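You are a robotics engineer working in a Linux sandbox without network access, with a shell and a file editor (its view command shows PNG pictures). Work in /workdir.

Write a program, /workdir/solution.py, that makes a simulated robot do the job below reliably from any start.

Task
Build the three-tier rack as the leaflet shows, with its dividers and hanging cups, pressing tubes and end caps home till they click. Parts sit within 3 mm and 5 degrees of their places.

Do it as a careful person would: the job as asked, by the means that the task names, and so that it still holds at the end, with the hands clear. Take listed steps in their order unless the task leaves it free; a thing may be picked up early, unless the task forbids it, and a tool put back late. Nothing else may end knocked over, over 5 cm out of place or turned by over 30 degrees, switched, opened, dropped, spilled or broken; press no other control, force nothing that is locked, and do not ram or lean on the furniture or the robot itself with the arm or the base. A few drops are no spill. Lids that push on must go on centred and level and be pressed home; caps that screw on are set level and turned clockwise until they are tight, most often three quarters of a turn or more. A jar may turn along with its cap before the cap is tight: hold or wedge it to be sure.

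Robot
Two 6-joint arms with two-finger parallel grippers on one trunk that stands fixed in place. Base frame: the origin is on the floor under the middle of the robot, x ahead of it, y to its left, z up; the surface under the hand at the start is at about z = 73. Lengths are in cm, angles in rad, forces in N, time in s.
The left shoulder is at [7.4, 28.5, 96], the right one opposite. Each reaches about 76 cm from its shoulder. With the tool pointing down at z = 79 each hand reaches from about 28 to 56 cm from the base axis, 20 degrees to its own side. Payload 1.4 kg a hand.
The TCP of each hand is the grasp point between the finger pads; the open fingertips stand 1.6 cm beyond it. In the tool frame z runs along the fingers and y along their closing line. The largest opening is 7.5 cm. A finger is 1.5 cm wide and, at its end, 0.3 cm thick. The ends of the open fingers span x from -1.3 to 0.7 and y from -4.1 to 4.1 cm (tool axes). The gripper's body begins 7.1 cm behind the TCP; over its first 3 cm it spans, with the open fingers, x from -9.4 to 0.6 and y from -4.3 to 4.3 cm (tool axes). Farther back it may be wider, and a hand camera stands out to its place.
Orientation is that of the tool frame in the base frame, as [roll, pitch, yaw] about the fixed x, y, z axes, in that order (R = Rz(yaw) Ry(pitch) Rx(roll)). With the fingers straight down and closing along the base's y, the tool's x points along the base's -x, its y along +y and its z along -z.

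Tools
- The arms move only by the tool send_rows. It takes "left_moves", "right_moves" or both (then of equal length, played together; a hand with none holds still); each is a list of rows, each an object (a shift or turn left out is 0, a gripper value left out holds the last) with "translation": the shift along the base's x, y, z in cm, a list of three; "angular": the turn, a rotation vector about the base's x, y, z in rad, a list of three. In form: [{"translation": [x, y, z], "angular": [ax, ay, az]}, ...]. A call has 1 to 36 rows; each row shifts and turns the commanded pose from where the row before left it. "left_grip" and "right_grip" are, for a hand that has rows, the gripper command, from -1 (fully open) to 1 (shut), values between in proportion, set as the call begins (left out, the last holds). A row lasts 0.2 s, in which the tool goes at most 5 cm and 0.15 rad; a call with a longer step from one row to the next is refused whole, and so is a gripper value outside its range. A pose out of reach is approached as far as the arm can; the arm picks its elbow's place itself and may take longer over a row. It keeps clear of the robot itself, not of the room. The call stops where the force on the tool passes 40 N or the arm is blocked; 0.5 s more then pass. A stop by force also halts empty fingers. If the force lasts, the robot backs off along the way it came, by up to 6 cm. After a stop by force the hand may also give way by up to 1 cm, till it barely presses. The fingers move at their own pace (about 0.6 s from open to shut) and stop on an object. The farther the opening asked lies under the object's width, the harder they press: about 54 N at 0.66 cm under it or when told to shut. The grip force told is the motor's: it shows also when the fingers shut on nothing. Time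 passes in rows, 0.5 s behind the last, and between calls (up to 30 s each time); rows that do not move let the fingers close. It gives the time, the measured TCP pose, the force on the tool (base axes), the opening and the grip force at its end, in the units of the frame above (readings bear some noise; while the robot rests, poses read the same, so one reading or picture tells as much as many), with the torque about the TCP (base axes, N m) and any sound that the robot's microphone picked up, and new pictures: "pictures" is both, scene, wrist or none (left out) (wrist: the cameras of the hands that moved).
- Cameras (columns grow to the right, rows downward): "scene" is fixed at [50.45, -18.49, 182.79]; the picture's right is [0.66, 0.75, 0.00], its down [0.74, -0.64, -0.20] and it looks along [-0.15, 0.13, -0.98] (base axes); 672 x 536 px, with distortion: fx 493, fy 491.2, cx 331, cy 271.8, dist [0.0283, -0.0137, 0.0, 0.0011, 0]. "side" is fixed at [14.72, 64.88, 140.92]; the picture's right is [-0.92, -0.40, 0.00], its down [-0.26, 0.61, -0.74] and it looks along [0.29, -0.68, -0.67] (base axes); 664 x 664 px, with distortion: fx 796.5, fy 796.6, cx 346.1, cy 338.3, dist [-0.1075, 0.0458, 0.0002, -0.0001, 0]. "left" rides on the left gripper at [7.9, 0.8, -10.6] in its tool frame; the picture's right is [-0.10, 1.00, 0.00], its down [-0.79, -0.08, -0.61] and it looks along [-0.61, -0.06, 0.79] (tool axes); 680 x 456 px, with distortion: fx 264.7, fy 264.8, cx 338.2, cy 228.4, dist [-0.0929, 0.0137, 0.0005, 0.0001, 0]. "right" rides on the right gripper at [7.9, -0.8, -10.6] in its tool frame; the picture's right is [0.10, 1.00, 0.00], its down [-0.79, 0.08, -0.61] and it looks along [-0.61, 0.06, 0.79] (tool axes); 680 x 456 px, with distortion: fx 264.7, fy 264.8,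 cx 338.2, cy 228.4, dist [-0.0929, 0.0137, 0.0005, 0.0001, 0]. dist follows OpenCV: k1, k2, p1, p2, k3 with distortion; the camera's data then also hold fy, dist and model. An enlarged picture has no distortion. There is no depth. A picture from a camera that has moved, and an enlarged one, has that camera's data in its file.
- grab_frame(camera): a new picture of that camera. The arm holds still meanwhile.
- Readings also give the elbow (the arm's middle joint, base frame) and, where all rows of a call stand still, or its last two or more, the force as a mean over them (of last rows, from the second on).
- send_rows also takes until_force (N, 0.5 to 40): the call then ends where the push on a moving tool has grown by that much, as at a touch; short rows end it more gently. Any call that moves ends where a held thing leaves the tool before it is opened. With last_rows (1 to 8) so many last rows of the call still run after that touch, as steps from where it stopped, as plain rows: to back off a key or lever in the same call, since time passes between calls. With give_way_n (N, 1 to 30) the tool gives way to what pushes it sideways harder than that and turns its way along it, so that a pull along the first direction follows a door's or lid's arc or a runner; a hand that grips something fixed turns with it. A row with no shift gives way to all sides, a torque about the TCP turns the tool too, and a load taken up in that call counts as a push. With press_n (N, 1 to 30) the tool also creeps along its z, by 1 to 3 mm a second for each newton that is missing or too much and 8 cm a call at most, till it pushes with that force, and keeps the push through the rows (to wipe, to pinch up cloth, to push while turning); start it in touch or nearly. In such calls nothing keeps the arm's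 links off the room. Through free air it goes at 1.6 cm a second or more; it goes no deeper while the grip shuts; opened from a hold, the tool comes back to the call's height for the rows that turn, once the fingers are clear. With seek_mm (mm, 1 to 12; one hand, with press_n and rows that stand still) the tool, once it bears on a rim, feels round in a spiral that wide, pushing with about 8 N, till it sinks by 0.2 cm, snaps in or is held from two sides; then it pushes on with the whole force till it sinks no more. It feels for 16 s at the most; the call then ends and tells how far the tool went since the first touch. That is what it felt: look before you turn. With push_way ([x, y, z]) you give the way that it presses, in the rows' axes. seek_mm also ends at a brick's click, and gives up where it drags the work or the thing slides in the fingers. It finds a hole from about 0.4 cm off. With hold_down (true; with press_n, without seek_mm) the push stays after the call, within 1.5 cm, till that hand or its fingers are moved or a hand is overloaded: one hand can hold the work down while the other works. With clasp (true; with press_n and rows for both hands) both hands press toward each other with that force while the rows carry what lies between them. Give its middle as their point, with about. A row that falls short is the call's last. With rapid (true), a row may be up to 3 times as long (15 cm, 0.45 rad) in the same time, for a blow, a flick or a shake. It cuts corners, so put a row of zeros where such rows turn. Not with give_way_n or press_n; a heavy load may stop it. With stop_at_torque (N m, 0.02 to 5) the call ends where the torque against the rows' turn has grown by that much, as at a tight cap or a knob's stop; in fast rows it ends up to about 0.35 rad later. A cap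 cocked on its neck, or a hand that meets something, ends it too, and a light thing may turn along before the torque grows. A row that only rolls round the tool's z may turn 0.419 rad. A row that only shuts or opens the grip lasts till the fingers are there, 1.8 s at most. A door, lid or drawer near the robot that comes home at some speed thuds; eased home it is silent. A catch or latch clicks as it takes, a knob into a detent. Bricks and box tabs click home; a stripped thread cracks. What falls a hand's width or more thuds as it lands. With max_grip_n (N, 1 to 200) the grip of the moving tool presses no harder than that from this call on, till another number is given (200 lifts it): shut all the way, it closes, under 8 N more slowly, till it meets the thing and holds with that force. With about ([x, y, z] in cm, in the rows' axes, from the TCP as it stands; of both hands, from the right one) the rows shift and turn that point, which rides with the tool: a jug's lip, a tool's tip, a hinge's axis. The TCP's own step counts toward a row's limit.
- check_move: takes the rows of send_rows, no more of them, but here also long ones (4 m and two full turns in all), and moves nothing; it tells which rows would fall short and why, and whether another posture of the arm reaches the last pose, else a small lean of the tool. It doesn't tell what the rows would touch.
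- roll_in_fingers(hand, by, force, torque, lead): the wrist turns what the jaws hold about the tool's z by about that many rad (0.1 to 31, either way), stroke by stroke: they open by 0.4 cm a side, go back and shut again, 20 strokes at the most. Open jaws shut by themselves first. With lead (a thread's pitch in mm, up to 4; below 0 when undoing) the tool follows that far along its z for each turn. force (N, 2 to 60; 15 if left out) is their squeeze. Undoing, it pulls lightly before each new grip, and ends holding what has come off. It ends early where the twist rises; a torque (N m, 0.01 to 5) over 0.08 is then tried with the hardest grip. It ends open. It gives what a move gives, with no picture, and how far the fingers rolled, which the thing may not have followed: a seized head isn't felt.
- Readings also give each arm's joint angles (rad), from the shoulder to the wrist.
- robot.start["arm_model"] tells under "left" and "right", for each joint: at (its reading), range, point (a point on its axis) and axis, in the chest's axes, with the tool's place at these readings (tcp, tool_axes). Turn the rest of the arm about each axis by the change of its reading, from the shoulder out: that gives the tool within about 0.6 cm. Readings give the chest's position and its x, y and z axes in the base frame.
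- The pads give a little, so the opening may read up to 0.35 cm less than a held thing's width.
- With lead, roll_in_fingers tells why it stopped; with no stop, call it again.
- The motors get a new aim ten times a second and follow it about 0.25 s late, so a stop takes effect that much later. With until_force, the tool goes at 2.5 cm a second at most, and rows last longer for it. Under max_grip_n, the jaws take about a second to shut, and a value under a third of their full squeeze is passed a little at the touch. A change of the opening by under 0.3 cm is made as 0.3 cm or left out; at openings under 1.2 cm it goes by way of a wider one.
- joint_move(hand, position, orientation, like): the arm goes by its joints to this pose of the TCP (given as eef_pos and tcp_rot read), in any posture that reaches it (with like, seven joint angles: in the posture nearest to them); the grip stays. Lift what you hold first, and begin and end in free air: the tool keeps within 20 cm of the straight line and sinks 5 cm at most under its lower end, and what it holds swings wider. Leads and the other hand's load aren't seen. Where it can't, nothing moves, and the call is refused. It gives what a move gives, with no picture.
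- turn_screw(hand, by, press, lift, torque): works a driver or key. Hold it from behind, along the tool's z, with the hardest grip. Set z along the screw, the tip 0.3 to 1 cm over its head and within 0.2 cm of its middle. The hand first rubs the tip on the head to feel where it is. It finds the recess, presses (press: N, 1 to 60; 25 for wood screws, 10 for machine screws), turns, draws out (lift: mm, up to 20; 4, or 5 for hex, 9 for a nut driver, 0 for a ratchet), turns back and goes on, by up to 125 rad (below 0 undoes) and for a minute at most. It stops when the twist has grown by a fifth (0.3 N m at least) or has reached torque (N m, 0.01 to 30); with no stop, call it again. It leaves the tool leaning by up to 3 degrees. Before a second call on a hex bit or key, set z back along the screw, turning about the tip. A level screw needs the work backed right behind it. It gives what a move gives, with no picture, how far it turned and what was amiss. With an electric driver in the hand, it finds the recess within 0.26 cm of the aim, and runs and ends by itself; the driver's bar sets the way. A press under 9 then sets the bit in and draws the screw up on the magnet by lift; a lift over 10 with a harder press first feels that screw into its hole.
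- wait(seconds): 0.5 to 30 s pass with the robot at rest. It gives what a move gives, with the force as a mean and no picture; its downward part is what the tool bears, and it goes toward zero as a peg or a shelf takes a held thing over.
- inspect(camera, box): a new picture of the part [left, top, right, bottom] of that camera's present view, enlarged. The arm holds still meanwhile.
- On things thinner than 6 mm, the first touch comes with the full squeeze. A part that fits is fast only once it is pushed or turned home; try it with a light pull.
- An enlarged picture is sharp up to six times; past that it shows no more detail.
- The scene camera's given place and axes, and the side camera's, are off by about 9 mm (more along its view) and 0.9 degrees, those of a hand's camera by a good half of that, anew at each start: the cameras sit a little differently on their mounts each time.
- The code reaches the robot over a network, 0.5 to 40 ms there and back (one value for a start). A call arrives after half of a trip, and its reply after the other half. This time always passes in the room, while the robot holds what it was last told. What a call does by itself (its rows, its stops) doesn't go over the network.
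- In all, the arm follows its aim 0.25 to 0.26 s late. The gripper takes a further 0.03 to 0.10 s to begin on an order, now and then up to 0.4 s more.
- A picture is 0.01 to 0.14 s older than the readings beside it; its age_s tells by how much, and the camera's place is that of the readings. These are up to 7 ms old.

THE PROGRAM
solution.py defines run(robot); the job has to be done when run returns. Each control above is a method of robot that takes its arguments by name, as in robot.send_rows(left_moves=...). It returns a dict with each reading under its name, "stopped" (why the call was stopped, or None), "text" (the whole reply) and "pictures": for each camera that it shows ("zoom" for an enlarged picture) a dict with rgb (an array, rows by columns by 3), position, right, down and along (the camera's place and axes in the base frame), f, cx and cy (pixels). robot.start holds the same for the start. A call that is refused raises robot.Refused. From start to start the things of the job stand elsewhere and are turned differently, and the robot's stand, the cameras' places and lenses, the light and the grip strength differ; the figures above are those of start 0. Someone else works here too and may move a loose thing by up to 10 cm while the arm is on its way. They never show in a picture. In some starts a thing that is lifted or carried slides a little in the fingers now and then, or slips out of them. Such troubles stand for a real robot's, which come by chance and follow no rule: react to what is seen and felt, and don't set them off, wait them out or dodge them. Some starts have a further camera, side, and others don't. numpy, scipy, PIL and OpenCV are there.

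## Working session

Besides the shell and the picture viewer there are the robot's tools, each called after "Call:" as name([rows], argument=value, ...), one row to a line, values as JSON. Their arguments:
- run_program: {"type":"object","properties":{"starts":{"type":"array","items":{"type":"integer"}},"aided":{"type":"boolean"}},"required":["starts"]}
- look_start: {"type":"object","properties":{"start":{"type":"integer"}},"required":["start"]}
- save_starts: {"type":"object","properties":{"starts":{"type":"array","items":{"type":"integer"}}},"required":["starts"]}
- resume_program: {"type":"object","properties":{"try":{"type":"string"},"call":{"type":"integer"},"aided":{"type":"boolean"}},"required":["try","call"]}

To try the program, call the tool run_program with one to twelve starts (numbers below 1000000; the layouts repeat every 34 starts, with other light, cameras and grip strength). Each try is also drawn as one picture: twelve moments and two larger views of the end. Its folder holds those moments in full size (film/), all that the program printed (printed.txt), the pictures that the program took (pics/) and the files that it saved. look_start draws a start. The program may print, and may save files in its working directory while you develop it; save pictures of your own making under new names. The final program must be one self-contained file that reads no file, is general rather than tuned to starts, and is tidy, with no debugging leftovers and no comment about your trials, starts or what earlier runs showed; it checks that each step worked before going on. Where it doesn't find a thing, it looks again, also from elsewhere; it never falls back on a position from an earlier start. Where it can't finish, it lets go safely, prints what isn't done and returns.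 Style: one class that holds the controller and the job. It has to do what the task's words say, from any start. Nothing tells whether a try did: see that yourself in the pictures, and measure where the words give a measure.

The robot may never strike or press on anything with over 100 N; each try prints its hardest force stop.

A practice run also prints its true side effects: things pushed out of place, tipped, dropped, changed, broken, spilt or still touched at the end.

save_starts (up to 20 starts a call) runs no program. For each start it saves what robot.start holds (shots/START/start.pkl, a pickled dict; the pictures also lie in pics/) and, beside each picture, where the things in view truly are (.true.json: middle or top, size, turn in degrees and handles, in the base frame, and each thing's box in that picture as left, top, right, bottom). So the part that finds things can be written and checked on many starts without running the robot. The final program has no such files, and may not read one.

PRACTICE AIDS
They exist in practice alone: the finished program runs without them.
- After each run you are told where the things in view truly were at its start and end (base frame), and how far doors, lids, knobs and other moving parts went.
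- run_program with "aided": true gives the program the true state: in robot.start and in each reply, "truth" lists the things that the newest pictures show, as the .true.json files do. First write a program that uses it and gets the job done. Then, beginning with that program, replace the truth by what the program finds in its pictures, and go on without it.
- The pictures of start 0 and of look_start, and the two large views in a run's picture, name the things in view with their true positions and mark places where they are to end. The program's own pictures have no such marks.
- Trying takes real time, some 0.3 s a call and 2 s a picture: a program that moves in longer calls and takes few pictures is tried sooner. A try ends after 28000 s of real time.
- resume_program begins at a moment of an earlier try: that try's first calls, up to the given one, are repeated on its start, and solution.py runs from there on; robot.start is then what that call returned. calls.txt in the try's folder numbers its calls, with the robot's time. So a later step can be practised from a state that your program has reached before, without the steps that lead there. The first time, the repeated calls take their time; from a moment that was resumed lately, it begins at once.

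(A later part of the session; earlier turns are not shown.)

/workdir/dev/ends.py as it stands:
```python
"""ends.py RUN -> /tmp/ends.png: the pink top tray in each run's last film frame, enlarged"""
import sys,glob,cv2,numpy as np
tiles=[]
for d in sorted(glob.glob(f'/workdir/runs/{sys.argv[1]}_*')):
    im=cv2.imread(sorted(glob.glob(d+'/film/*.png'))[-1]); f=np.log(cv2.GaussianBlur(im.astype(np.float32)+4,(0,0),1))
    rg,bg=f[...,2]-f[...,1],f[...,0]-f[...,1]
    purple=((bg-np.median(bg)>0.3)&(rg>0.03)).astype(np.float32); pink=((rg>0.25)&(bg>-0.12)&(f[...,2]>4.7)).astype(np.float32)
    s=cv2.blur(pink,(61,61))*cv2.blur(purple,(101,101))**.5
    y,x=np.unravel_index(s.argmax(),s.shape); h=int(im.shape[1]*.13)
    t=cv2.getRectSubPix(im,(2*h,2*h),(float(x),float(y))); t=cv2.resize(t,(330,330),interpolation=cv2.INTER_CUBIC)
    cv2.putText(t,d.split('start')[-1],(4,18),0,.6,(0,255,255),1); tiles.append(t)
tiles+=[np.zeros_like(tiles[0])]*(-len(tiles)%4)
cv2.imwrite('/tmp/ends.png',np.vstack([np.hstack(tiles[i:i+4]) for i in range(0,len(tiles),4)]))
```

Call:
run_program(starts=[286,287,288,289,290,291,292,293,294,295,296,297])

```text
start 286: the program ran to its end; ended at 1028 s after 761 calls; force stops 0; side effects: none; picture: runs/040_start286/film.png
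truly, at the start (base frame, cm): cream rack tray middle [54.3, -15.4, 75.4], turned 81.0 degrees; green rack tray middle [32.0, 22.9, 75.4], turned 98.0 degrees; pink rack tray middle [33.4, -39.5, 75.4], turned -90.0 degrees; yellow tray divider middle [47.1, 25.5, 76.2], turned -90.0 degrees; yellow tray divider middle [47.1, 20.9, 76.2], turned -90.0 degrees; yellow tray divider middle [47.1, 16.3, 76.2], turned -90.0 degrees; yellow tray divider middle [47.2, 11.7, 76.2], turned -90.0 degrees; purple hanging cup middle [37.5, -4.8, 76.0], turned -151.0 degrees; purple hanging cup middle [40.2, -15.9, 76.0], turned 50.0 degrees; long white tube middle [57.6, 25.5, 80.2], turned -90.0 degrees; long white tube middle [57.6, 20.9, 80.2], turned -90.0 degrees; long white tube middle [57.6, 16.3, 80.2], turned -90.0 degrees; long white tube middle [57.7, 11.7, 80.2], turned -90.0 degrees; short blue tube middle [57.9, -32.5, 79.0], turned -90.0 degrees; short blue tube middle [57.9, -37.1, 79.0], turned -90.0 degrees; short blue tube middle [57.9, -41.7, 79.0], turned -90.0 degrees
truly, at the end (base frame, cm): cream rack tray middle [34.6, -1.4, 75.4], turned 90.0 degrees; green rack tray middle [34.6, -1.4, 89.0], turned 90.0 degrees; pink rack tray middle [34.6, -1.4, 100.1], turned -90.0 degrees; yellow tray divider middle [34.6, -1.3, 100.7], turned -90.0 degrees; yellow tray divider middle [34.7, -1.4, 89.6], turned -90.0 degrees; yellow tray divider middle [34.7, -4.1, 76.0], turned -90.0 degrees; yellow tray divider middle [34.6, 1.3, 76.0], turned -90.0 degrees; purple hanging cup middle [27.7, -5.4, 99.7], turned -90.0 degrees; purple hanging cup middle [27.7, 2.5, 99.7], turned -90.0 degrees; long white tube middle [30.6, 7.6, 82.1], turned 180.0 degrees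; long white tube middle [38.6, 7.6, 82.1], turned 135.0 degrees; long white tube middle [30.7, -10.3, 82.1], turned 150.0 degrees; long white tube middle [38.7, -10.3, 82.1], turned 165.0 degrees; short blue tube middle [38.6, 7.6, 94.4], turned 14.0 degrees; short blue tube middle [30.6, 7.6, 94.4], turned 15.0 degrees; short blue tube middle [38.6, -10.3, 94.4], turned -15.0 degrees

start 287: the program ran to its end; ended at 1095 s after 821 calls; force stops 0; side effects: none; picture: runs/040_start287/film.png
truly, at the start (base frame, cm): cream rack tray middle [40.0, -6.0, 75.4], turned -90.0 degrees; green rack tray middle [26.5, 23.0, 75.4], turned -90.0 degrees; pink rack tray middle [26.5, -35.0, 75.4], turned -90.0 degrees; yellow tray divider middle [40.5, 29.9, 76.2], turned -90.0 degrees; yellow tray divider middle [40.5, 25.3, 76.2], turned -90.0 degrees; yellow tray divider middle [40.5, 20.7, 76.2], turned -90.0 degrees; yellow tray divider middle [40.5, 16.1, 76.2], turned -90.0 degrees; purple hanging cup middle [49.5, 6.5, 76.0], turned -106.0 degrees; purple hanging cup middle [29.8, -6.6, 76.0], turned 134.0 degrees; long white tube middle [51.0, 29.9, 80.2], turned -90.0 degrees; long white tube middle [51.0, 25.3, 80.2], turned -90.0 degrees; long white tube middle [51.0, 20.7, 80.2], turned -90.0 degrees; long white tube middle [51.0, 16.1, 80.2], turned -90.0 degrees; short blue tube middle [51.0, -28.1, 79.0], turned -90.0 degrees; short blue tube middle [51.0, -32.7, 79.0], turned -90.0 degrees; short blue tube middle [51.0, -37.3, 79.0], turned -90.0 degrees
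truly, at the end (base frame, cm): cream rack tray middle [33.8, -1.9, 75.4], turned -91.0 degrees; green rack tray middle [33.8, -1.9, 89.0], turned -91.0 degrees; pink rack tray middle [33.8, -1.9, 100.1], turned 89.0 degrees; yellow tray divider middle [33.9, -1.9, 100.7], turned -91.0 degrees; yellow tray divider middle [33.9, -1.9, 89.6], turned -91.0 degrees; yellow tray divider middle [33.8, -4.6, 76.0], turned -91.0 degrees; yellow tray divider middle [33.9, 0.8, 76.0], turned -91.0 degrees; purple hanging cup middle [26.9, -5.9, 99.7], turned -91.0 degrees; purple hanging cup middle [27.0, 2.2, 99.7], turned -91.0 degrees; long white tube middle [30.0, 7.1, 82.1], turned 179.0 degrees; long white tube middle [38.0, 7.0, 82.1], turned -121.0 degrees; long white tube middle [29.7, -10.8, 82.1], turned -106.0 degrees; long white tube middle [37.7, -10.9, 82.1], turned 134.0 degrees; short blue tube middle [38.0, 7.0, 94.4], turned 29.0 degrees; short blue tube middle [30.0, 7.1, 94.4], turned 15.0 degrees; short blue tube middle [37.7, -10.9, 94.4], turned -14.0 degrees

start 288: the program ran to its end; ended at 1003 s after 773 calls; force stops 0; side effects: none; picture: runs/040_start288/film.png
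truly, at the start (base frame, cm): cream rack tray middle [54.0, 10.1, 75.4], turned 176.0 degrees; green rack tray middle [37.7, 29.0, 75.4], turned -90.0 degrees; pink rack tray middle [38.1, -29.0, 75.4], turned -90.0 degrees; yellow tray divider middle [51.6, 36.0, 76.2], turned -90.0 degrees; yellow tray divider middle [51.6, 31.4, 76.2], turned -90.0 degrees; yellow tray divider middle [51.7, 26.8, 76.2], turned -90.0 degrees; yellow tray divider middle [51.7, 22.2, 76.2], turned -90.0 degrees; purple hanging cup middle [37.2, 8.5, 76.0], turned 56.0 degrees; purple hanging cup middle [38.3, -9.6, 76.0], turned 5.0 degrees; long white tube middle [62.1, 36.1, 80.2], turned -90.0 degrees; long white tube middle [62.1, 31.5, 80.2], turned -90.0 degrees; long white tube middle [62.2, 26.9, 80.2], turned -90.0 degrees; long white tube middle [62.2, 22.3, 80.2], turned -90.0 degrees; short blue tube middle [62.5, -21.9, 79.0], turned -90.0 degrees; short blue tube middle [62.5, -26.5, 79.0], turned -90.0 degrees; short blue tube middle [62.6, -31.1, 79.0], turned -90.0 degrees
truly, at the end (base frame, cm): cream rack tray middle [38.8, -1.3, 75.4], turned -90.0 degrees; green rack tray middle [38.8, -1.3, 89.0], turned -90.0 degrees; pink rack tray middle [38.7, -1.3, 100.1], turned -90.0 degrees; yellow tray divider middle [38.8, -1.2, 100.7], turned -90.0 degrees; yellow tray divider middle [38.7, -1.2, 89.6], turned -90.0 degrees; yellow tray divider middle [38.8, -4.0, 76.0], turned -90.0 degrees; yellow tray divider middle [38.8, 1.4, 76.0], turned -90.0 degrees; purple hanging cup middle [31.8, -5.3, 99.7], turned -90.0 degrees; purple hanging cup middle [31.9, 2.7, 99.7], turned -90.0 degrees; long white tube middle [34.8, 7.7, 82.1], turned 180.0 degrees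; long white tube middle [42.8, 7.7, 82.1], turned 134.0 degrees; long white tube middle [34.8, -10.2, 82.1], turned 151.0 degrees; long white tube middle [42.8, -10.2, 82.1], turned 150.0 degrees; short blue tube middle [42.8, 7.7, 94.4], turned -46.0 degrees; short blue tube middle [34.8, 7.7, 94.4], turned -30.0 degrees; short blue tube middle [42.8, -10.2, 94.4], turned -75.0 degrees

start 289: the program ran to its end; ended at 1054 s after 762 calls; force stops 0; side effects: none; picture: runs/040_start289/film.png
truly, at the start (base frame, cm): cream rack tray middle [40.7, -13.5, 75.4], turned -176.0 degrees; green rack tray middle [24.1, 22.6, 75.4], turned 101.0 degrees; pink rack tray middle [28.9, -40.7, 75.4], turned -92.0 degrees; yellow tray divider middle [40.5, 24.9, 76.2], turned -90.0 degrees; yellow tray divider middle [40.5, 20.3, 76.2], turned -90.0 degrees; yellow tray divider middle [40.5, 15.7, 76.2], turned -90.0 degrees; yellow tray divider middle [40.5, 11.1, 76.2], turned -90.0 degrees; purple hanging cup middle [19.2, -15.8, 76.0], turned -6.0 degrees; purple hanging cup middle [25.6, -25.0, 76.0], turned 135.0 degrees; long white tube middle [51.0, 24.9, 80.2], turned -90.0 degrees; long white tube middle [51.0, 20.3, 80.2], turned -90.0 degrees; long white tube middle [51.0, 15.7, 80.2], turned -90.0 degrees; long white tube middle [51.0, 11.1, 80.2], turned -90.0 degrees; short blue tube middle [51.0, -33.1, 79.0], turned -90.0 degrees; short blue tube middle [51.0, -37.7, 79.0], turned -90.0 degrees; short blue tube middle [51.0, -42.3, 79.0], turned -90.0 degrees
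truly, at the end (base frame, cm): cream rack tray middle [34.5, -4.3, 75.4], turned 90.0 degrees; green rack tray middle [34.5, -4.3, 89.0], turned 90.0 degrees; pink rack tray middle [34.5, -4.3, 100.1], turned -90.0 degrees; yellow tray divider middle [34.5, -4.3, 100.7], turned -90.0 degrees; yellow tray divider middle [34.5, -4.2, 89.6], turned -90.0 degrees; yellow tray divider middle [34.4, -1.6, 76.0], turned -90.0 degrees; yellow tray divider middle [34.5, -7.0, 76.0], turned -90.0 degrees; purple hanging cup middle [27.6, -8.3, 99.7], turned -90.0 degrees; purple hanging cup middle [27.6, -0.4, 99.7], turned -90.0 degrees; long white tube middle [30.4, 4.7, 82.1], turned 135.0 degrees; long white tube middle [38.4, 4.7, 82.1], turned -120.0 degrees; long white tube middle [30.6, -13.2, 82.1], turned -90.0 degrees; long white tube middle [38.6, -13.2, 82.1], turned 150.0 degrees; short blue tube middle [38.4, 4.7, 94.4], turned 16.0 degrees; short blue tube middle [30.4, 4.6, 94.4], turned 31.0 degrees; short blue tube middle [38.5, -13.2, 94.4], turned 31.0 degrees

start 290: the program ran to its end; ended at 1050 s after 788 calls; force stops 0; side effects: none; picture: runs/040_start290/film.png
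truly, at the start (base frame, cm): cream rack tray middle [52.7, -1.1, 75.4], turned 109.0 degrees; green rack tray middle [30.5, 25.6, 75.4], turned -105.0 degrees; pink rack tray middle [32.8, -27.3, 75.4], turned 102.0 degrees; yellow tray divider middle [47.0, 35.6, 76.2], turned -91.0 degrees; yellow tray divider middle [46.9, 31.0, 76.2], turned -91.0 degrees; yellow tray divider middle [46.8, 26.4, 76.2], turned -91.0 degrees; yellow tray divider middle [46.7, 21.8, 76.2], turned -91.0 degrees; purple hanging cup middle [27.3, 6.9, 76.0], turned -151.0 degrees; purple hanging cup middle [28.9, -10.9, 76.0], turned 78.0 degrees; long white tube middle [57.5, 35.4, 80.2], turned -91.0 degrees; long white tube middle [57.4, 30.8, 80.2], turned -91.0 degrees; long white tube middle [57.3, 26.2, 80.2], turned -91.0 degrees; long white tube middle [57.2, 21.6, 80.2], turned -91.0 degrees; short blue tube middle [56.3, -22.6, 79.0], turned -91.0 degrees; short blue tube middle [56.2, -27.2, 79.0], turned -91.0 degrees; short blue tube middle [56.1, -31.8, 79.0], turned -91.0 degrees
truly, at the end (base frame, cm): cream rack tray middle [32.9, -0.9, 75.4], turned 90.0 degrees; green rack tray middle [32.9, -0.9, 89.0], turned -90.0 degrees; pink rack tray middle [32.9, -0.9, 100.1], turned 90.0 degrees; yellow tray divider middle [32.8, -0.9, 100.7], turned -90.0 degrees; yellow tray divider middle [32.8, -0.9, 89.6], turned -90.0 degrees; yellow tray divider middle [32.9, 1.7, 76.0], turned -90.0 degrees; yellow tray divider middle [32.9, -3.7, 76.0], turned -90.0 degrees; purple hanging cup middle [25.9, -4.9, 99.7], turned -90.0 degrees; purple hanging cup middle [26.0, 3.1, 99.7], turned -90.0 degrees; long white tube middle [28.9, 8.0, 82.1], turned 150.0 degrees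; long white tube middle [36.9, 8.0, 82.1], turned 105.0 degrees; long white tube middle [28.9, -9.9, 82.1], turned 105.0 degrees; long white tube middle [36.9, -9.9, 82.1], turned 119.0 degrees; short blue tube middle [36.9, 8.0, 94.4], turned 60.0 degrees; short blue tube middle [28.9, 8.0, 94.4], turned -1.0 degrees; short blue tube middle [36.9, -9.9, 94.4], turned -30.0 degrees

start 291: the program ran to its end; ended at 1009 s after 761 calls; force stops 0; side effects: none; picture: runs/040_start291/film.png
truly, at the start (base frame, cm): cream rack tray middle [47.7, -2.1, 75.4], turned -57.0 degrees; green rack tray middle [31.5, 33.0, 75.4], turned -90.0 degrees; pink rack tray middle [31.0, -31.7, 75.4], turned 103.0 degrees; yellow tray divider middle [45.5, 39.9, 76.2], turned -90.0 degrees; yellow tray divider middle [45.5, 35.3, 76.2], turned -90.0 degrees; yellow tray divider middle [45.5, 30.7, 76.2], turned -90.0 degrees; yellow tray divider middle [45.5, 26.1, 76.2], turned -90.0 degrees; purple hanging cup middle [43.0, 19.1, 76.0], turned -86.0 degrees; purple hanging cup middle [24.5, -4.4, 76.0], turned -7.0 degrees; long white tube middle [56.0, 39.9, 80.2], turned -90.0 degrees; long white tube middle [56.0, 35.3, 80.2], turned -90.0 degrees; long white tube middle [56.0, 30.7, 80.2], turned -90.0 degrees; long white tube middle [56.0, 26.1, 80.2], turned -90.0 degrees; short blue tube middle [56.0, -18.1, 79.0], turned -90.0 degrees; short blue tube middle [56.0, -22.7, 79.0], turned -90.0 degrees; short blue tube middle [56.0, -27.3, 79.0], turned -90.0 degrees
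truly, at the end (base frame, cm): cream rack tray middle [32.6, -0.1, 75.4], turned -88.0 degrees; green rack tray middle [32.6, -0.1, 89.0], turned -88.0 degrees; pink rack tray middle [32.6, -0.1, 100.1], turned -88.0 degrees; yellow tray divider middle [32.7, -0.1, 100.7], turned -89.0 degrees; yellow tray divider middle [32.6, -0.1, 89.6], turned -89.0 degrees; yellow tray divider middle [32.5, 2.6, 76.0], turned -89.0 degrees; yellow tray divider middle [32.7, -2.8, 76.0], turned -88.0 degrees; purple hanging cup middle [25.8, -4.2, 99.7], turned -88.0 degrees; purple hanging cup middle [25.6, 3.6, 99.7], turned -88.0 degrees; long white tube middle [28.3, 8.7, 82.1], turned 167.0 degrees; long white tube middle [36.3, 9.0, 82.1], turned 107.0 degrees; long white tube middle [28.8, -9.1, 82.1], turned 107.0 degrees; long white tube middle [36.8, -8.9, 82.1], turned 122.0 degrees; short blue tube middle [36.3, 9.0, 94.4], turned 1.0 degrees; short blue tube middle [28.4, 8.7, 94.4], turned 1.0 degrees; short blue tube middle [36.8, -8.9, 94.4], turned -29.0 degrees

start 292: the program ran to its end; ended at 1130 s after 815 calls; force stops 0; side effects: none; picture: runs/040_start292/film.png
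truly, at the start (base frame, cm): cream rack tray middle [45.0, 10.6, 75.4], turned -162.0 degrees; green rack tray middle [23.7, 35.5, 75.4], turned -83.0 degrees; pink rack tray middle [26.4, -28.2, 75.4], turned -74.0 degrees; yellow tray divider middle [40.5, 39.9, 76.2], turned -90.0 degrees; yellow tray divider middle [40.5, 35.3, 76.2], turned -90.0 degrees; yellow tray divider middle [40.5, 30.7, 76.2], turned -90.0 degrees; yellow tray divider middle [40.5, 26.1, 76.2], turned -90.0 degrees; purple hanging cup middle [26.0, 12.7, 76.0], turned 116.0 degrees; purple hanging cup middle [23.0, 4.9, 76.0], turned 99.0 degrees; long white tube middle [51.0, 39.9, 80.2], turned -90.0 degrees; long white tube middle [51.0, 35.3, 80.2], turned -90.0 degrees; long white tube middle [51.0, 30.7, 80.2], turned -90.0 degrees; long white tube middle [51.0, 26.1, 80.2], turned -90.0 degrees; short blue tube middle [51.0, -18.1, 79.0], turned -90.0 degrees; short blue tube middle [51.0, -22.7, 79.0], turned -90.0 degrees; short blue tube middle [51.0, -27.3, 79.0], turned -90.0 degrees
truly, at the end (base frame, cm): cream rack tray middle [34.0, -0.9, 75.4], turned -89.0 degrees; green rack tray middle [34.0, -0.9, 89.0], turned 91.0 degrees; pink rack tray middle [34.0, -0.9, 100.1], turned 91.0 degrees; yellow tray divider middle [34.1, -1.0, 100.7], turned -89.0 degrees; yellow tray divider middle [34.0, -0.9, 89.6], turned -90.0 degrees; yellow tray divider middle [34.0, -3.7, 76.0], turned -89.0 degrees; yellow tray divider middle [34.0, 1.7, 76.0], turned -89.0 degrees; purple hanging cup middle [27.2, -4.9, 99.7], turned -89.0 degrees; purple hanging cup middle [27.1, 3.1, 99.7], turned -89.0 degrees; long white tube middle [29.9, 8.0, 82.1], turned -180.0 degrees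; long white tube middle [37.9, 8.1, 82.1], turned 105.0 degrees; long white tube middle [30.1, -9.9, 82.1], turned 105.0 degrees; long white tube middle [38.1, -9.8, 82.1], turned 121.0 degrees; short blue tube middle [37.9, 8.1, 94.4], turned -30.0 degrees; short blue tube middle [29.9, 8.0, 94.4], turned -149.0 degrees; short blue tube middle [38.1, -9.8, 94.4], turned -14.0 degrees

start 293: the program ran to its end; ended at 1037 s after 750 calls; force stops 0; side effects: none; picture: runs/040_start293/film.png
truly, at the start (base frame, cm): cream rack tray middle [46.4, 7.8, 75.4], turned 178.0 degrees; green rack tray middle [24.3, 41.0, 75.4], turned -87.0 degrees; pink rack tray middle [30.0, -35.9, 75.4], turned -96.0 degrees; yellow tray divider middle [40.5, 39.9, 76.2], turned -90.0 degrees; yellow tray divider middle [40.5, 35.3, 76.2], turned -90.0 degrees; yellow tray divider middle [40.5, 30.7, 76.2], turned -90.0 degrees; yellow tray divider middle [40.5, 26.1, 76.2], turned -90.0 degrees; purple hanging cup middle [50.6, 19.9, 76.0], turned -16.0 degrees; purple hanging cup middle [22.5, 2.8, 76.0], turned 72.0 degrees; long white tube middle [51.0, 39.9, 80.2], turned -90.0 degrees; long white tube middle [51.0, 35.3, 80.2], turned -90.0 degrees; long white tube middle [51.0, 30.7, 80.2], turned -90.0 degrees; long white tube middle [51.0, 26.1, 80.2], turned -90.0 degrees; short blue tube middle [51.0, -18.1, 79.0], turned -90.0 degrees; short blue tube middle [51.0, -22.7, 79.0], turned -90.0 degrees; short blue tube middle [51.0, -27.3, 79.0], turned -90.0 degrees
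truly, at the end (base frame, cm): cream rack tray middle [33.7, -0.9, 75.4], turned -91.0 degrees; green rack tray middle [33.7, -0.9, 89.0], turned 89.0 degrees; pink rack tray middle [33.7, -0.9, 100.1], turned 89.0 degrees; yellow tray divider middle [33.7, -0.9, 100.7], turned -91.0 degrees; yellow tray divider middle [33.7, -0.9, 89.6], turned -91.0 degrees; yellow tray divider middle [33.7, -3.6, 76.0], turned -90.0 degrees; yellow tray divider middle [33.8, 1.8, 76.0], turned -91.0 degrees; purple hanging cup middle [26.8, 3.1, 99.7], turned -91.0 degrees; purple hanging cup middle [26.7, -4.8, 99.7], turned -91.0 degrees; long white tube middle [29.8, 8.1, 82.1], turned -180.0 degrees; long white tube middle [37.8, 8.0, 82.1], turned 104.0 degrees; long white tube middle [29.6, -9.8, 82.1], turned 104.0 degrees; long white tube middle [37.6, -9.9, 82.1], turned -75.0 degrees; short blue tube middle [37.8, 8.0, 94.4], turned -31.0 degrees; short blue tube middle [29.8, 8.1, 94.4], turned -151.0 degrees; short blue tube middle [37.6, -9.9, 94.4], turned -16.0 degrees

start 294: the program ran to its end; ended at 1069 s after 830 calls; force stops 0; side effects: none; picture: runs/040_start294/film.png
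truly, at the start (base frame, cm): cream rack tray middle [43.2, 1.6, 75.4], turned -57.0 degrees; green rack tray middle [26.5, 28.0, 75.4], turned -90.0 degrees; pink rack tray middle [30.3, -38.5, 75.4], turned -83.0 degrees; yellow tray divider middle [40.5, 34.9, 76.2], turned -90.0 degrees; yellow tray divider middle [40.5, 30.3, 76.2], turned -90.0 degrees; yellow tray divider middle [40.5, 25.7, 76.2], turned -90.0 degrees; yellow tray divider middle [40.5, 21.1, 76.2], turned -90.0 degrees; purple hanging cup middle [24.3, 11.5, 76.0], turned -114.0 degrees; purple hanging cup middle [23.8, -1.9, 76.0], turned -19.0 degrees; long white tube middle [51.0, 34.9, 80.2], turned -90.0 degrees; long white tube middle [51.0, 30.3, 80.2], turned -90.0 degrees; long white tube middle [51.0, 25.7, 80.2], turned -90.0 degrees; long white tube middle [51.0, 21.1, 80.2], turned -90.0 degrees; short blue tube middle [51.0, -23.1, 79.0], turned -90.0 degrees; short blue tube middle [51.0, -27.7, 79.0], turned -90.0 degrees; short blue tube middle [51.0, -32.3, 79.0], turned -90.0 degrees
truly, at the end (base frame, cm): cream rack tray middle [35.5, -1.0, 75.4], turned -88.0 degrees; green rack tray middle [35.5, -1.0, 89.0], turned 91.0 degrees; pink rack tray middle [35.5, -1.0, 100.1], turned -88.0 degrees; yellow tray divider middle [35.5, -1.0, 100.7], turned -88.0 degrees; yellow tray divider middle [35.4, -1.0, 89.6], turned -88.0 degrees; yellow tray divider middle [35.5, 1.7, 76.0], turned -89.0 degrees; yellow tray divider middle [35.6, -3.7, 76.0], turned -88.0 degrees; purple hanging cup middle [28.7, -5.2, 99.7], turned -88.0 degrees; purple hanging cup middle [28.5, 2.8, 99.7], turned -88.0 degrees; long white tube middle [31.3, 7.8, 82.1], turned 136.0 degrees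; long white tube middle [39.3, 8.0, 82.1], turned 91.0 degrees; long white tube middle [31.7, -10.1, 82.1], turned -119.0 degrees; long white tube middle [39.7, -9.8, 82.1], turned 107.0 degrees; short blue tube middle [39.2, 8.0, 94.4], turned 32.0 degrees; short blue tube middle [31.2, 7.8, 94.4], turned 17.0 degrees; short blue tube middle [39.7, -9.8, 94.4], turned -13.0 degrees

start 295: the program ran to its end; ended at 1067 s after 757 calls; force stops 0; side effects: none; picture: runs/040_start295/film.png
truly, at the start (base frame, cm): cream rack tray middle [45.9, 4.0, 75.4], turned 179.0 degrees; green rack tray middle [25.9, 31.1, 75.4], turned 75.0 degrees; pink rack tray middle [28.3, -32.8, 75.4], turned -75.0 degrees; yellow tray divider middle [40.5, 39.9, 76.2], turned -90.0 degrees; yellow tray divider middle [40.5, 35.3, 76.2], turned -90.0 degrees; yellow tray divider middle [40.5, 30.7, 76.2], turned -90.0 degrees; yellow tray divider middle [40.5, 26.1, 76.2], turned -90.0 degrees; purple hanging cup middle [27.4, 3.8, 76.0], turned -14.0 degrees; purple hanging cup middle [39.1, -7.7, 76.0], turned 45.0 degrees; long white tube middle [51.0, 39.9, 80.2], turned -90.0 degrees; long white tube middle [51.0, 35.3, 80.2], turned -90.0 degrees; long white tube middle [51.0, 30.7, 80.2], turned -90.0 degrees; long white tube middle [51.0, 26.1, 80.2], turned -90.0 degrees; short blue tube middle [51.0, -18.1, 79.0], turned -90.0 degrees; short blue tube middle [51.0, -22.7, 79.0], turned -90.0 degrees; short blue tube middle [51.0, -27.3, 79.0], turned -90.0 degrees
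truly, at the end (base frame, cm): cream rack tray middle [33.2, -0.7, 75.4], turned -90.0 degrees; green rack tray middle [33.1, -0.7, 89.0], turned -90.0 degrees; pink rack tray middle [33.1, -0.7, 100.1], turned 90.0 degrees; yellow tray divider middle [33.2, -0.7, 100.7], turned -90.0 degrees; yellow tray divider middle [33.2, -0.7, 89.6], turned -90.0 degrees; yellow tray divider middle [33.2, -3.4, 76.0], turned -90.0 degrees; yellow tray divider middle [33.1, 2.0, 76.0], turned -90.0 degrees; purple hanging cup middle [26.2, -4.7, 99.7], turned -90.0 degrees; purple hanging cup middle [26.3, 3.3, 99.7], turned -90.0 degrees; long white tube middle [29.2, 8.2, 82.1], turned 180.0 degrees; long white tube middle [37.2, 8.3, 82.1], turned 104.0 degrees; long white tube middle [29.2, -9.7, 82.1], turned 104.0 degrees; long white tube middle [37.2, -9.6, 82.1], turned 119.0 degrees; short blue tube middle [37.1, 8.2, 94.4], turned -31.0 degrees; short blue tube middle [29.1, 8.2, 94.4], turned -150.0 degrees; short blue tube middle [37.2, -9.7, 94.4], turned -14.0 degrees

start 296: the program ran to its end; ended at 1124 s after 820 calls; force stops 0; side effects: none; picture: runs/040_start296/film.png
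truly, at the start (base frame, cm): cream rack tray middle [44.7, 21.3, 75.4], turned -176.0 degrees; green rack tray middle [31.1, 44.2, 75.4], turned 105.0 degrees; pink rack tray middle [31.5, -20.0, 75.4], turned -90.0 degrees; yellow tray divider middle [45.5, 44.9, 76.2], turned -90.0 degrees; yellow tray divider middle [45.5, 40.3, 76.2], turned -90.0 degrees; yellow tray divider middle [45.5, 35.7, 76.2], turned -90.0 degrees; yellow tray divider middle [45.5, 31.1, 76.2], turned -90.0 degrees; purple hanging cup middle [25.0, 19.7, 76.0], turned -75.0 degrees; purple hanging cup middle [29.1, 7.1, 76.0], turned 82.0 degrees; long white tube middle [56.0, 44.9, 80.2], turned -90.0 degrees; long white tube middle [56.0, 40.3, 80.2], turned -90.0 degrees; long white tube middle [56.0, 35.7, 80.2], turned -90.0 degrees; long white tube middle [56.0, 31.1, 80.2], turned -90.0 degrees; short blue tube middle [56.0, -13.1, 79.0], turned -90.0 degrees; short blue tube middle [56.0, -17.7, 79.0], turned -90.0 degrees; short blue tube middle [56.0, -22.3, 79.0], turned -90.0 degrees
truly, at the end (base frame, cm): cream rack tray middle [34.0, 4.5, 75.4], turned -91.0 degrees; green rack tray middle [34.0, 4.5, 89.0], turned -91.0 degrees; pink rack tray middle [34.0, 4.5, 100.1], turned -91.0 degrees; yellow tray divider middle [34.1, 4.5, 100.7], turned -91.0 degrees; yellow tray divider middle [34.0, 4.6, 89.6], turned -91.0 degrees; yellow tray divider middle [34.0, 1.8, 76.0], turned -91.0 degrees; yellow tray divider middle [34.1, 7.2, 76.0], turned -91.0 degrees; purple hanging cup middle [27.2, 8.6, 99.7], turned -91.0 degrees; purple hanging cup middle [27.1, 0.6, 99.7], turned -91.0 degrees; long white tube middle [30.1, 13.5, 82.1], turned 164.0 degrees;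 long white tube middle [38.1, 13.4, 82.1], turned 104.0 degrees; long white tube middle [29.9, -4.4, 82.1], turned 105.0 degrees; long white tube middle [37.9, -4.5, 82.1], turned 119.0 degrees; short blue tube middle [38.1, 13.4, 94.4], turned -31.0 degrees; short blue tube middle [30.1, 13.5, 94.4], turned -47.0 degrees; short blue tube middle [37.9, -4.5, 94.4], turned -16.0 degrees

start 297: the program ran to its end; ended at 1095 s after 791 calls; force stops 0; side effects: none; picture: runs/040_start297/film.png
truly, at the start (base frame, cm): cream rack tray middle [42.0, -8.9, 75.4], turned 84.0 degrees; green rack tray middle [31.3, 22.7, 75.4], turned -89.0 degrees; pink rack tray middle [31.0, -43.7, 75.4], turned -62.0 degrees; yellow tray divider middle [45.2, 29.7, 76.2], turned -89.0 degrees; yellow tray divider middle [45.3, 25.1, 76.2], turned -89.0 degrees; yellow tray divider middle [45.3, 20.5, 76.2], turned -89.0 degrees; yellow tray divider middle [45.4, 15.9, 76.2], turned -89.0 degrees; purple hanging cup middle [29.7, 8.1, 76.0], turned 102.0 degrees; purple hanging cup middle [26.5, -7.1, 76.0], turned 44.0 degrees; long white tube middle [55.7, 29.8, 80.2], turned -89.0 degrees; long white tube middle [55.8, 25.2, 80.2], turned -89.0 degrees; long white tube middle [55.8, 20.6, 80.2], turned -89.0 degrees; long white tube middle [55.9, 16.0, 80.2], turned -89.0 degrees; short blue tube middle [56.4, -28.1, 79.0], turned -89.0 degrees; short blue tube middle [56.4, -32.7, 79.0], turned -89.0 degrees; short blue tube middle [56.5, -37.3, 79.0], turned -89.0 degrees
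truly, at the end (base frame, cm): cream rack tray middle [33.8, -1.3, 75.4], turned 90.0 degrees; green rack tray middle [33.8, -1.3, 89.0], turned -90.0 degrees; pink rack tray middle [33.8, -1.3, 100.1], turned -90.0 degrees; yellow tray divider middle [33.8, -1.3, 100.7], turned -90.0 degrees; yellow tray divider middle [33.8, -1.3, 89.6], turned -90.0 degrees; yellow tray divider middle [33.8, -4.0, 76.0], turned -91.0 degrees; yellow tray divider middle [33.8, 1.4, 76.0], turned -90.0 degrees; purple hanging cup middle [26.9, -5.2, 99.7], turned -90.0 degrees; purple hanging cup middle [26.9, 2.7, 99.7], turned -90.0 degrees; long white tube middle [29.8, 7.7, 82.1], turned 180.0 degrees; long white tube middle [37.8, 7.7, 82.1], turned 119.0 degrees; long white tube middle [29.7, -10.2, 82.1], turned 136.0 degrees; long white tube middle [37.7, -10.2, 82.1], turned 134.0 degrees; short blue tube middle [37.8, 7.6, 94.4], turned 14.0 degrees; short blue tube middle [29.8, 7.7, 94.4], turned -1.0 degrees; short blue tube middle [37.7, -10.3, 94.4], turned -15.0 degrees
```

```bash
cd /workdir; echo "printed:"; cat runs/040_*/printed.txt; python3 dev/ends.py 040; ls runs/040_start286; sed -n 1,5p runs/040_start286/calls.txt | cut -c1-200; grep -ciE "snap|click" runs/040_*/calls.txt; grep -ciE "thud" runs/040_*/calls.txt
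```

```text
printed:
calls.txt
film
film.png
pics
printed.txt
solution.py
1 0.2 s grab_frame
2 0.3 s grab_frame
3 0.4 s check_move
4 4.1 s send_rows
5 4.2 s check_move
runs/040_start286/calls.txt:0
runs/040_start287/calls.txt:0
runs/040_start288/calls.txt:0
runs/040_start289/calls.txt:0
runs/040_start290/calls.txt:0
runs/040_start291/calls.txt:0
runs/040_start292/calls.txt:0
runs/040_start293/calls.txt:0
runs/040_start294/calls.txt:0
runs/040_start295/calls.txt:0
runs/040_start296/calls.txt:0
runs/040_start297/calls.txt:0
runs/040_start286/calls.txt:0
runs/040_start287/calls.txt:0
runs/040_start288/calls.txt:0
runs/040_start289/calls.txt:0
runs/040_start290/calls.txt:0
runs/040_start291/calls.txt:0
runs/040_start292/calls.txt:0
runs/040_start293/calls.txt:0
runs/040_start294/calls.txt:0
runs/040_start295/calls.txt:0
runs/040_start296/calls.txt:0
runs/040_start297/calls.txt:0
```

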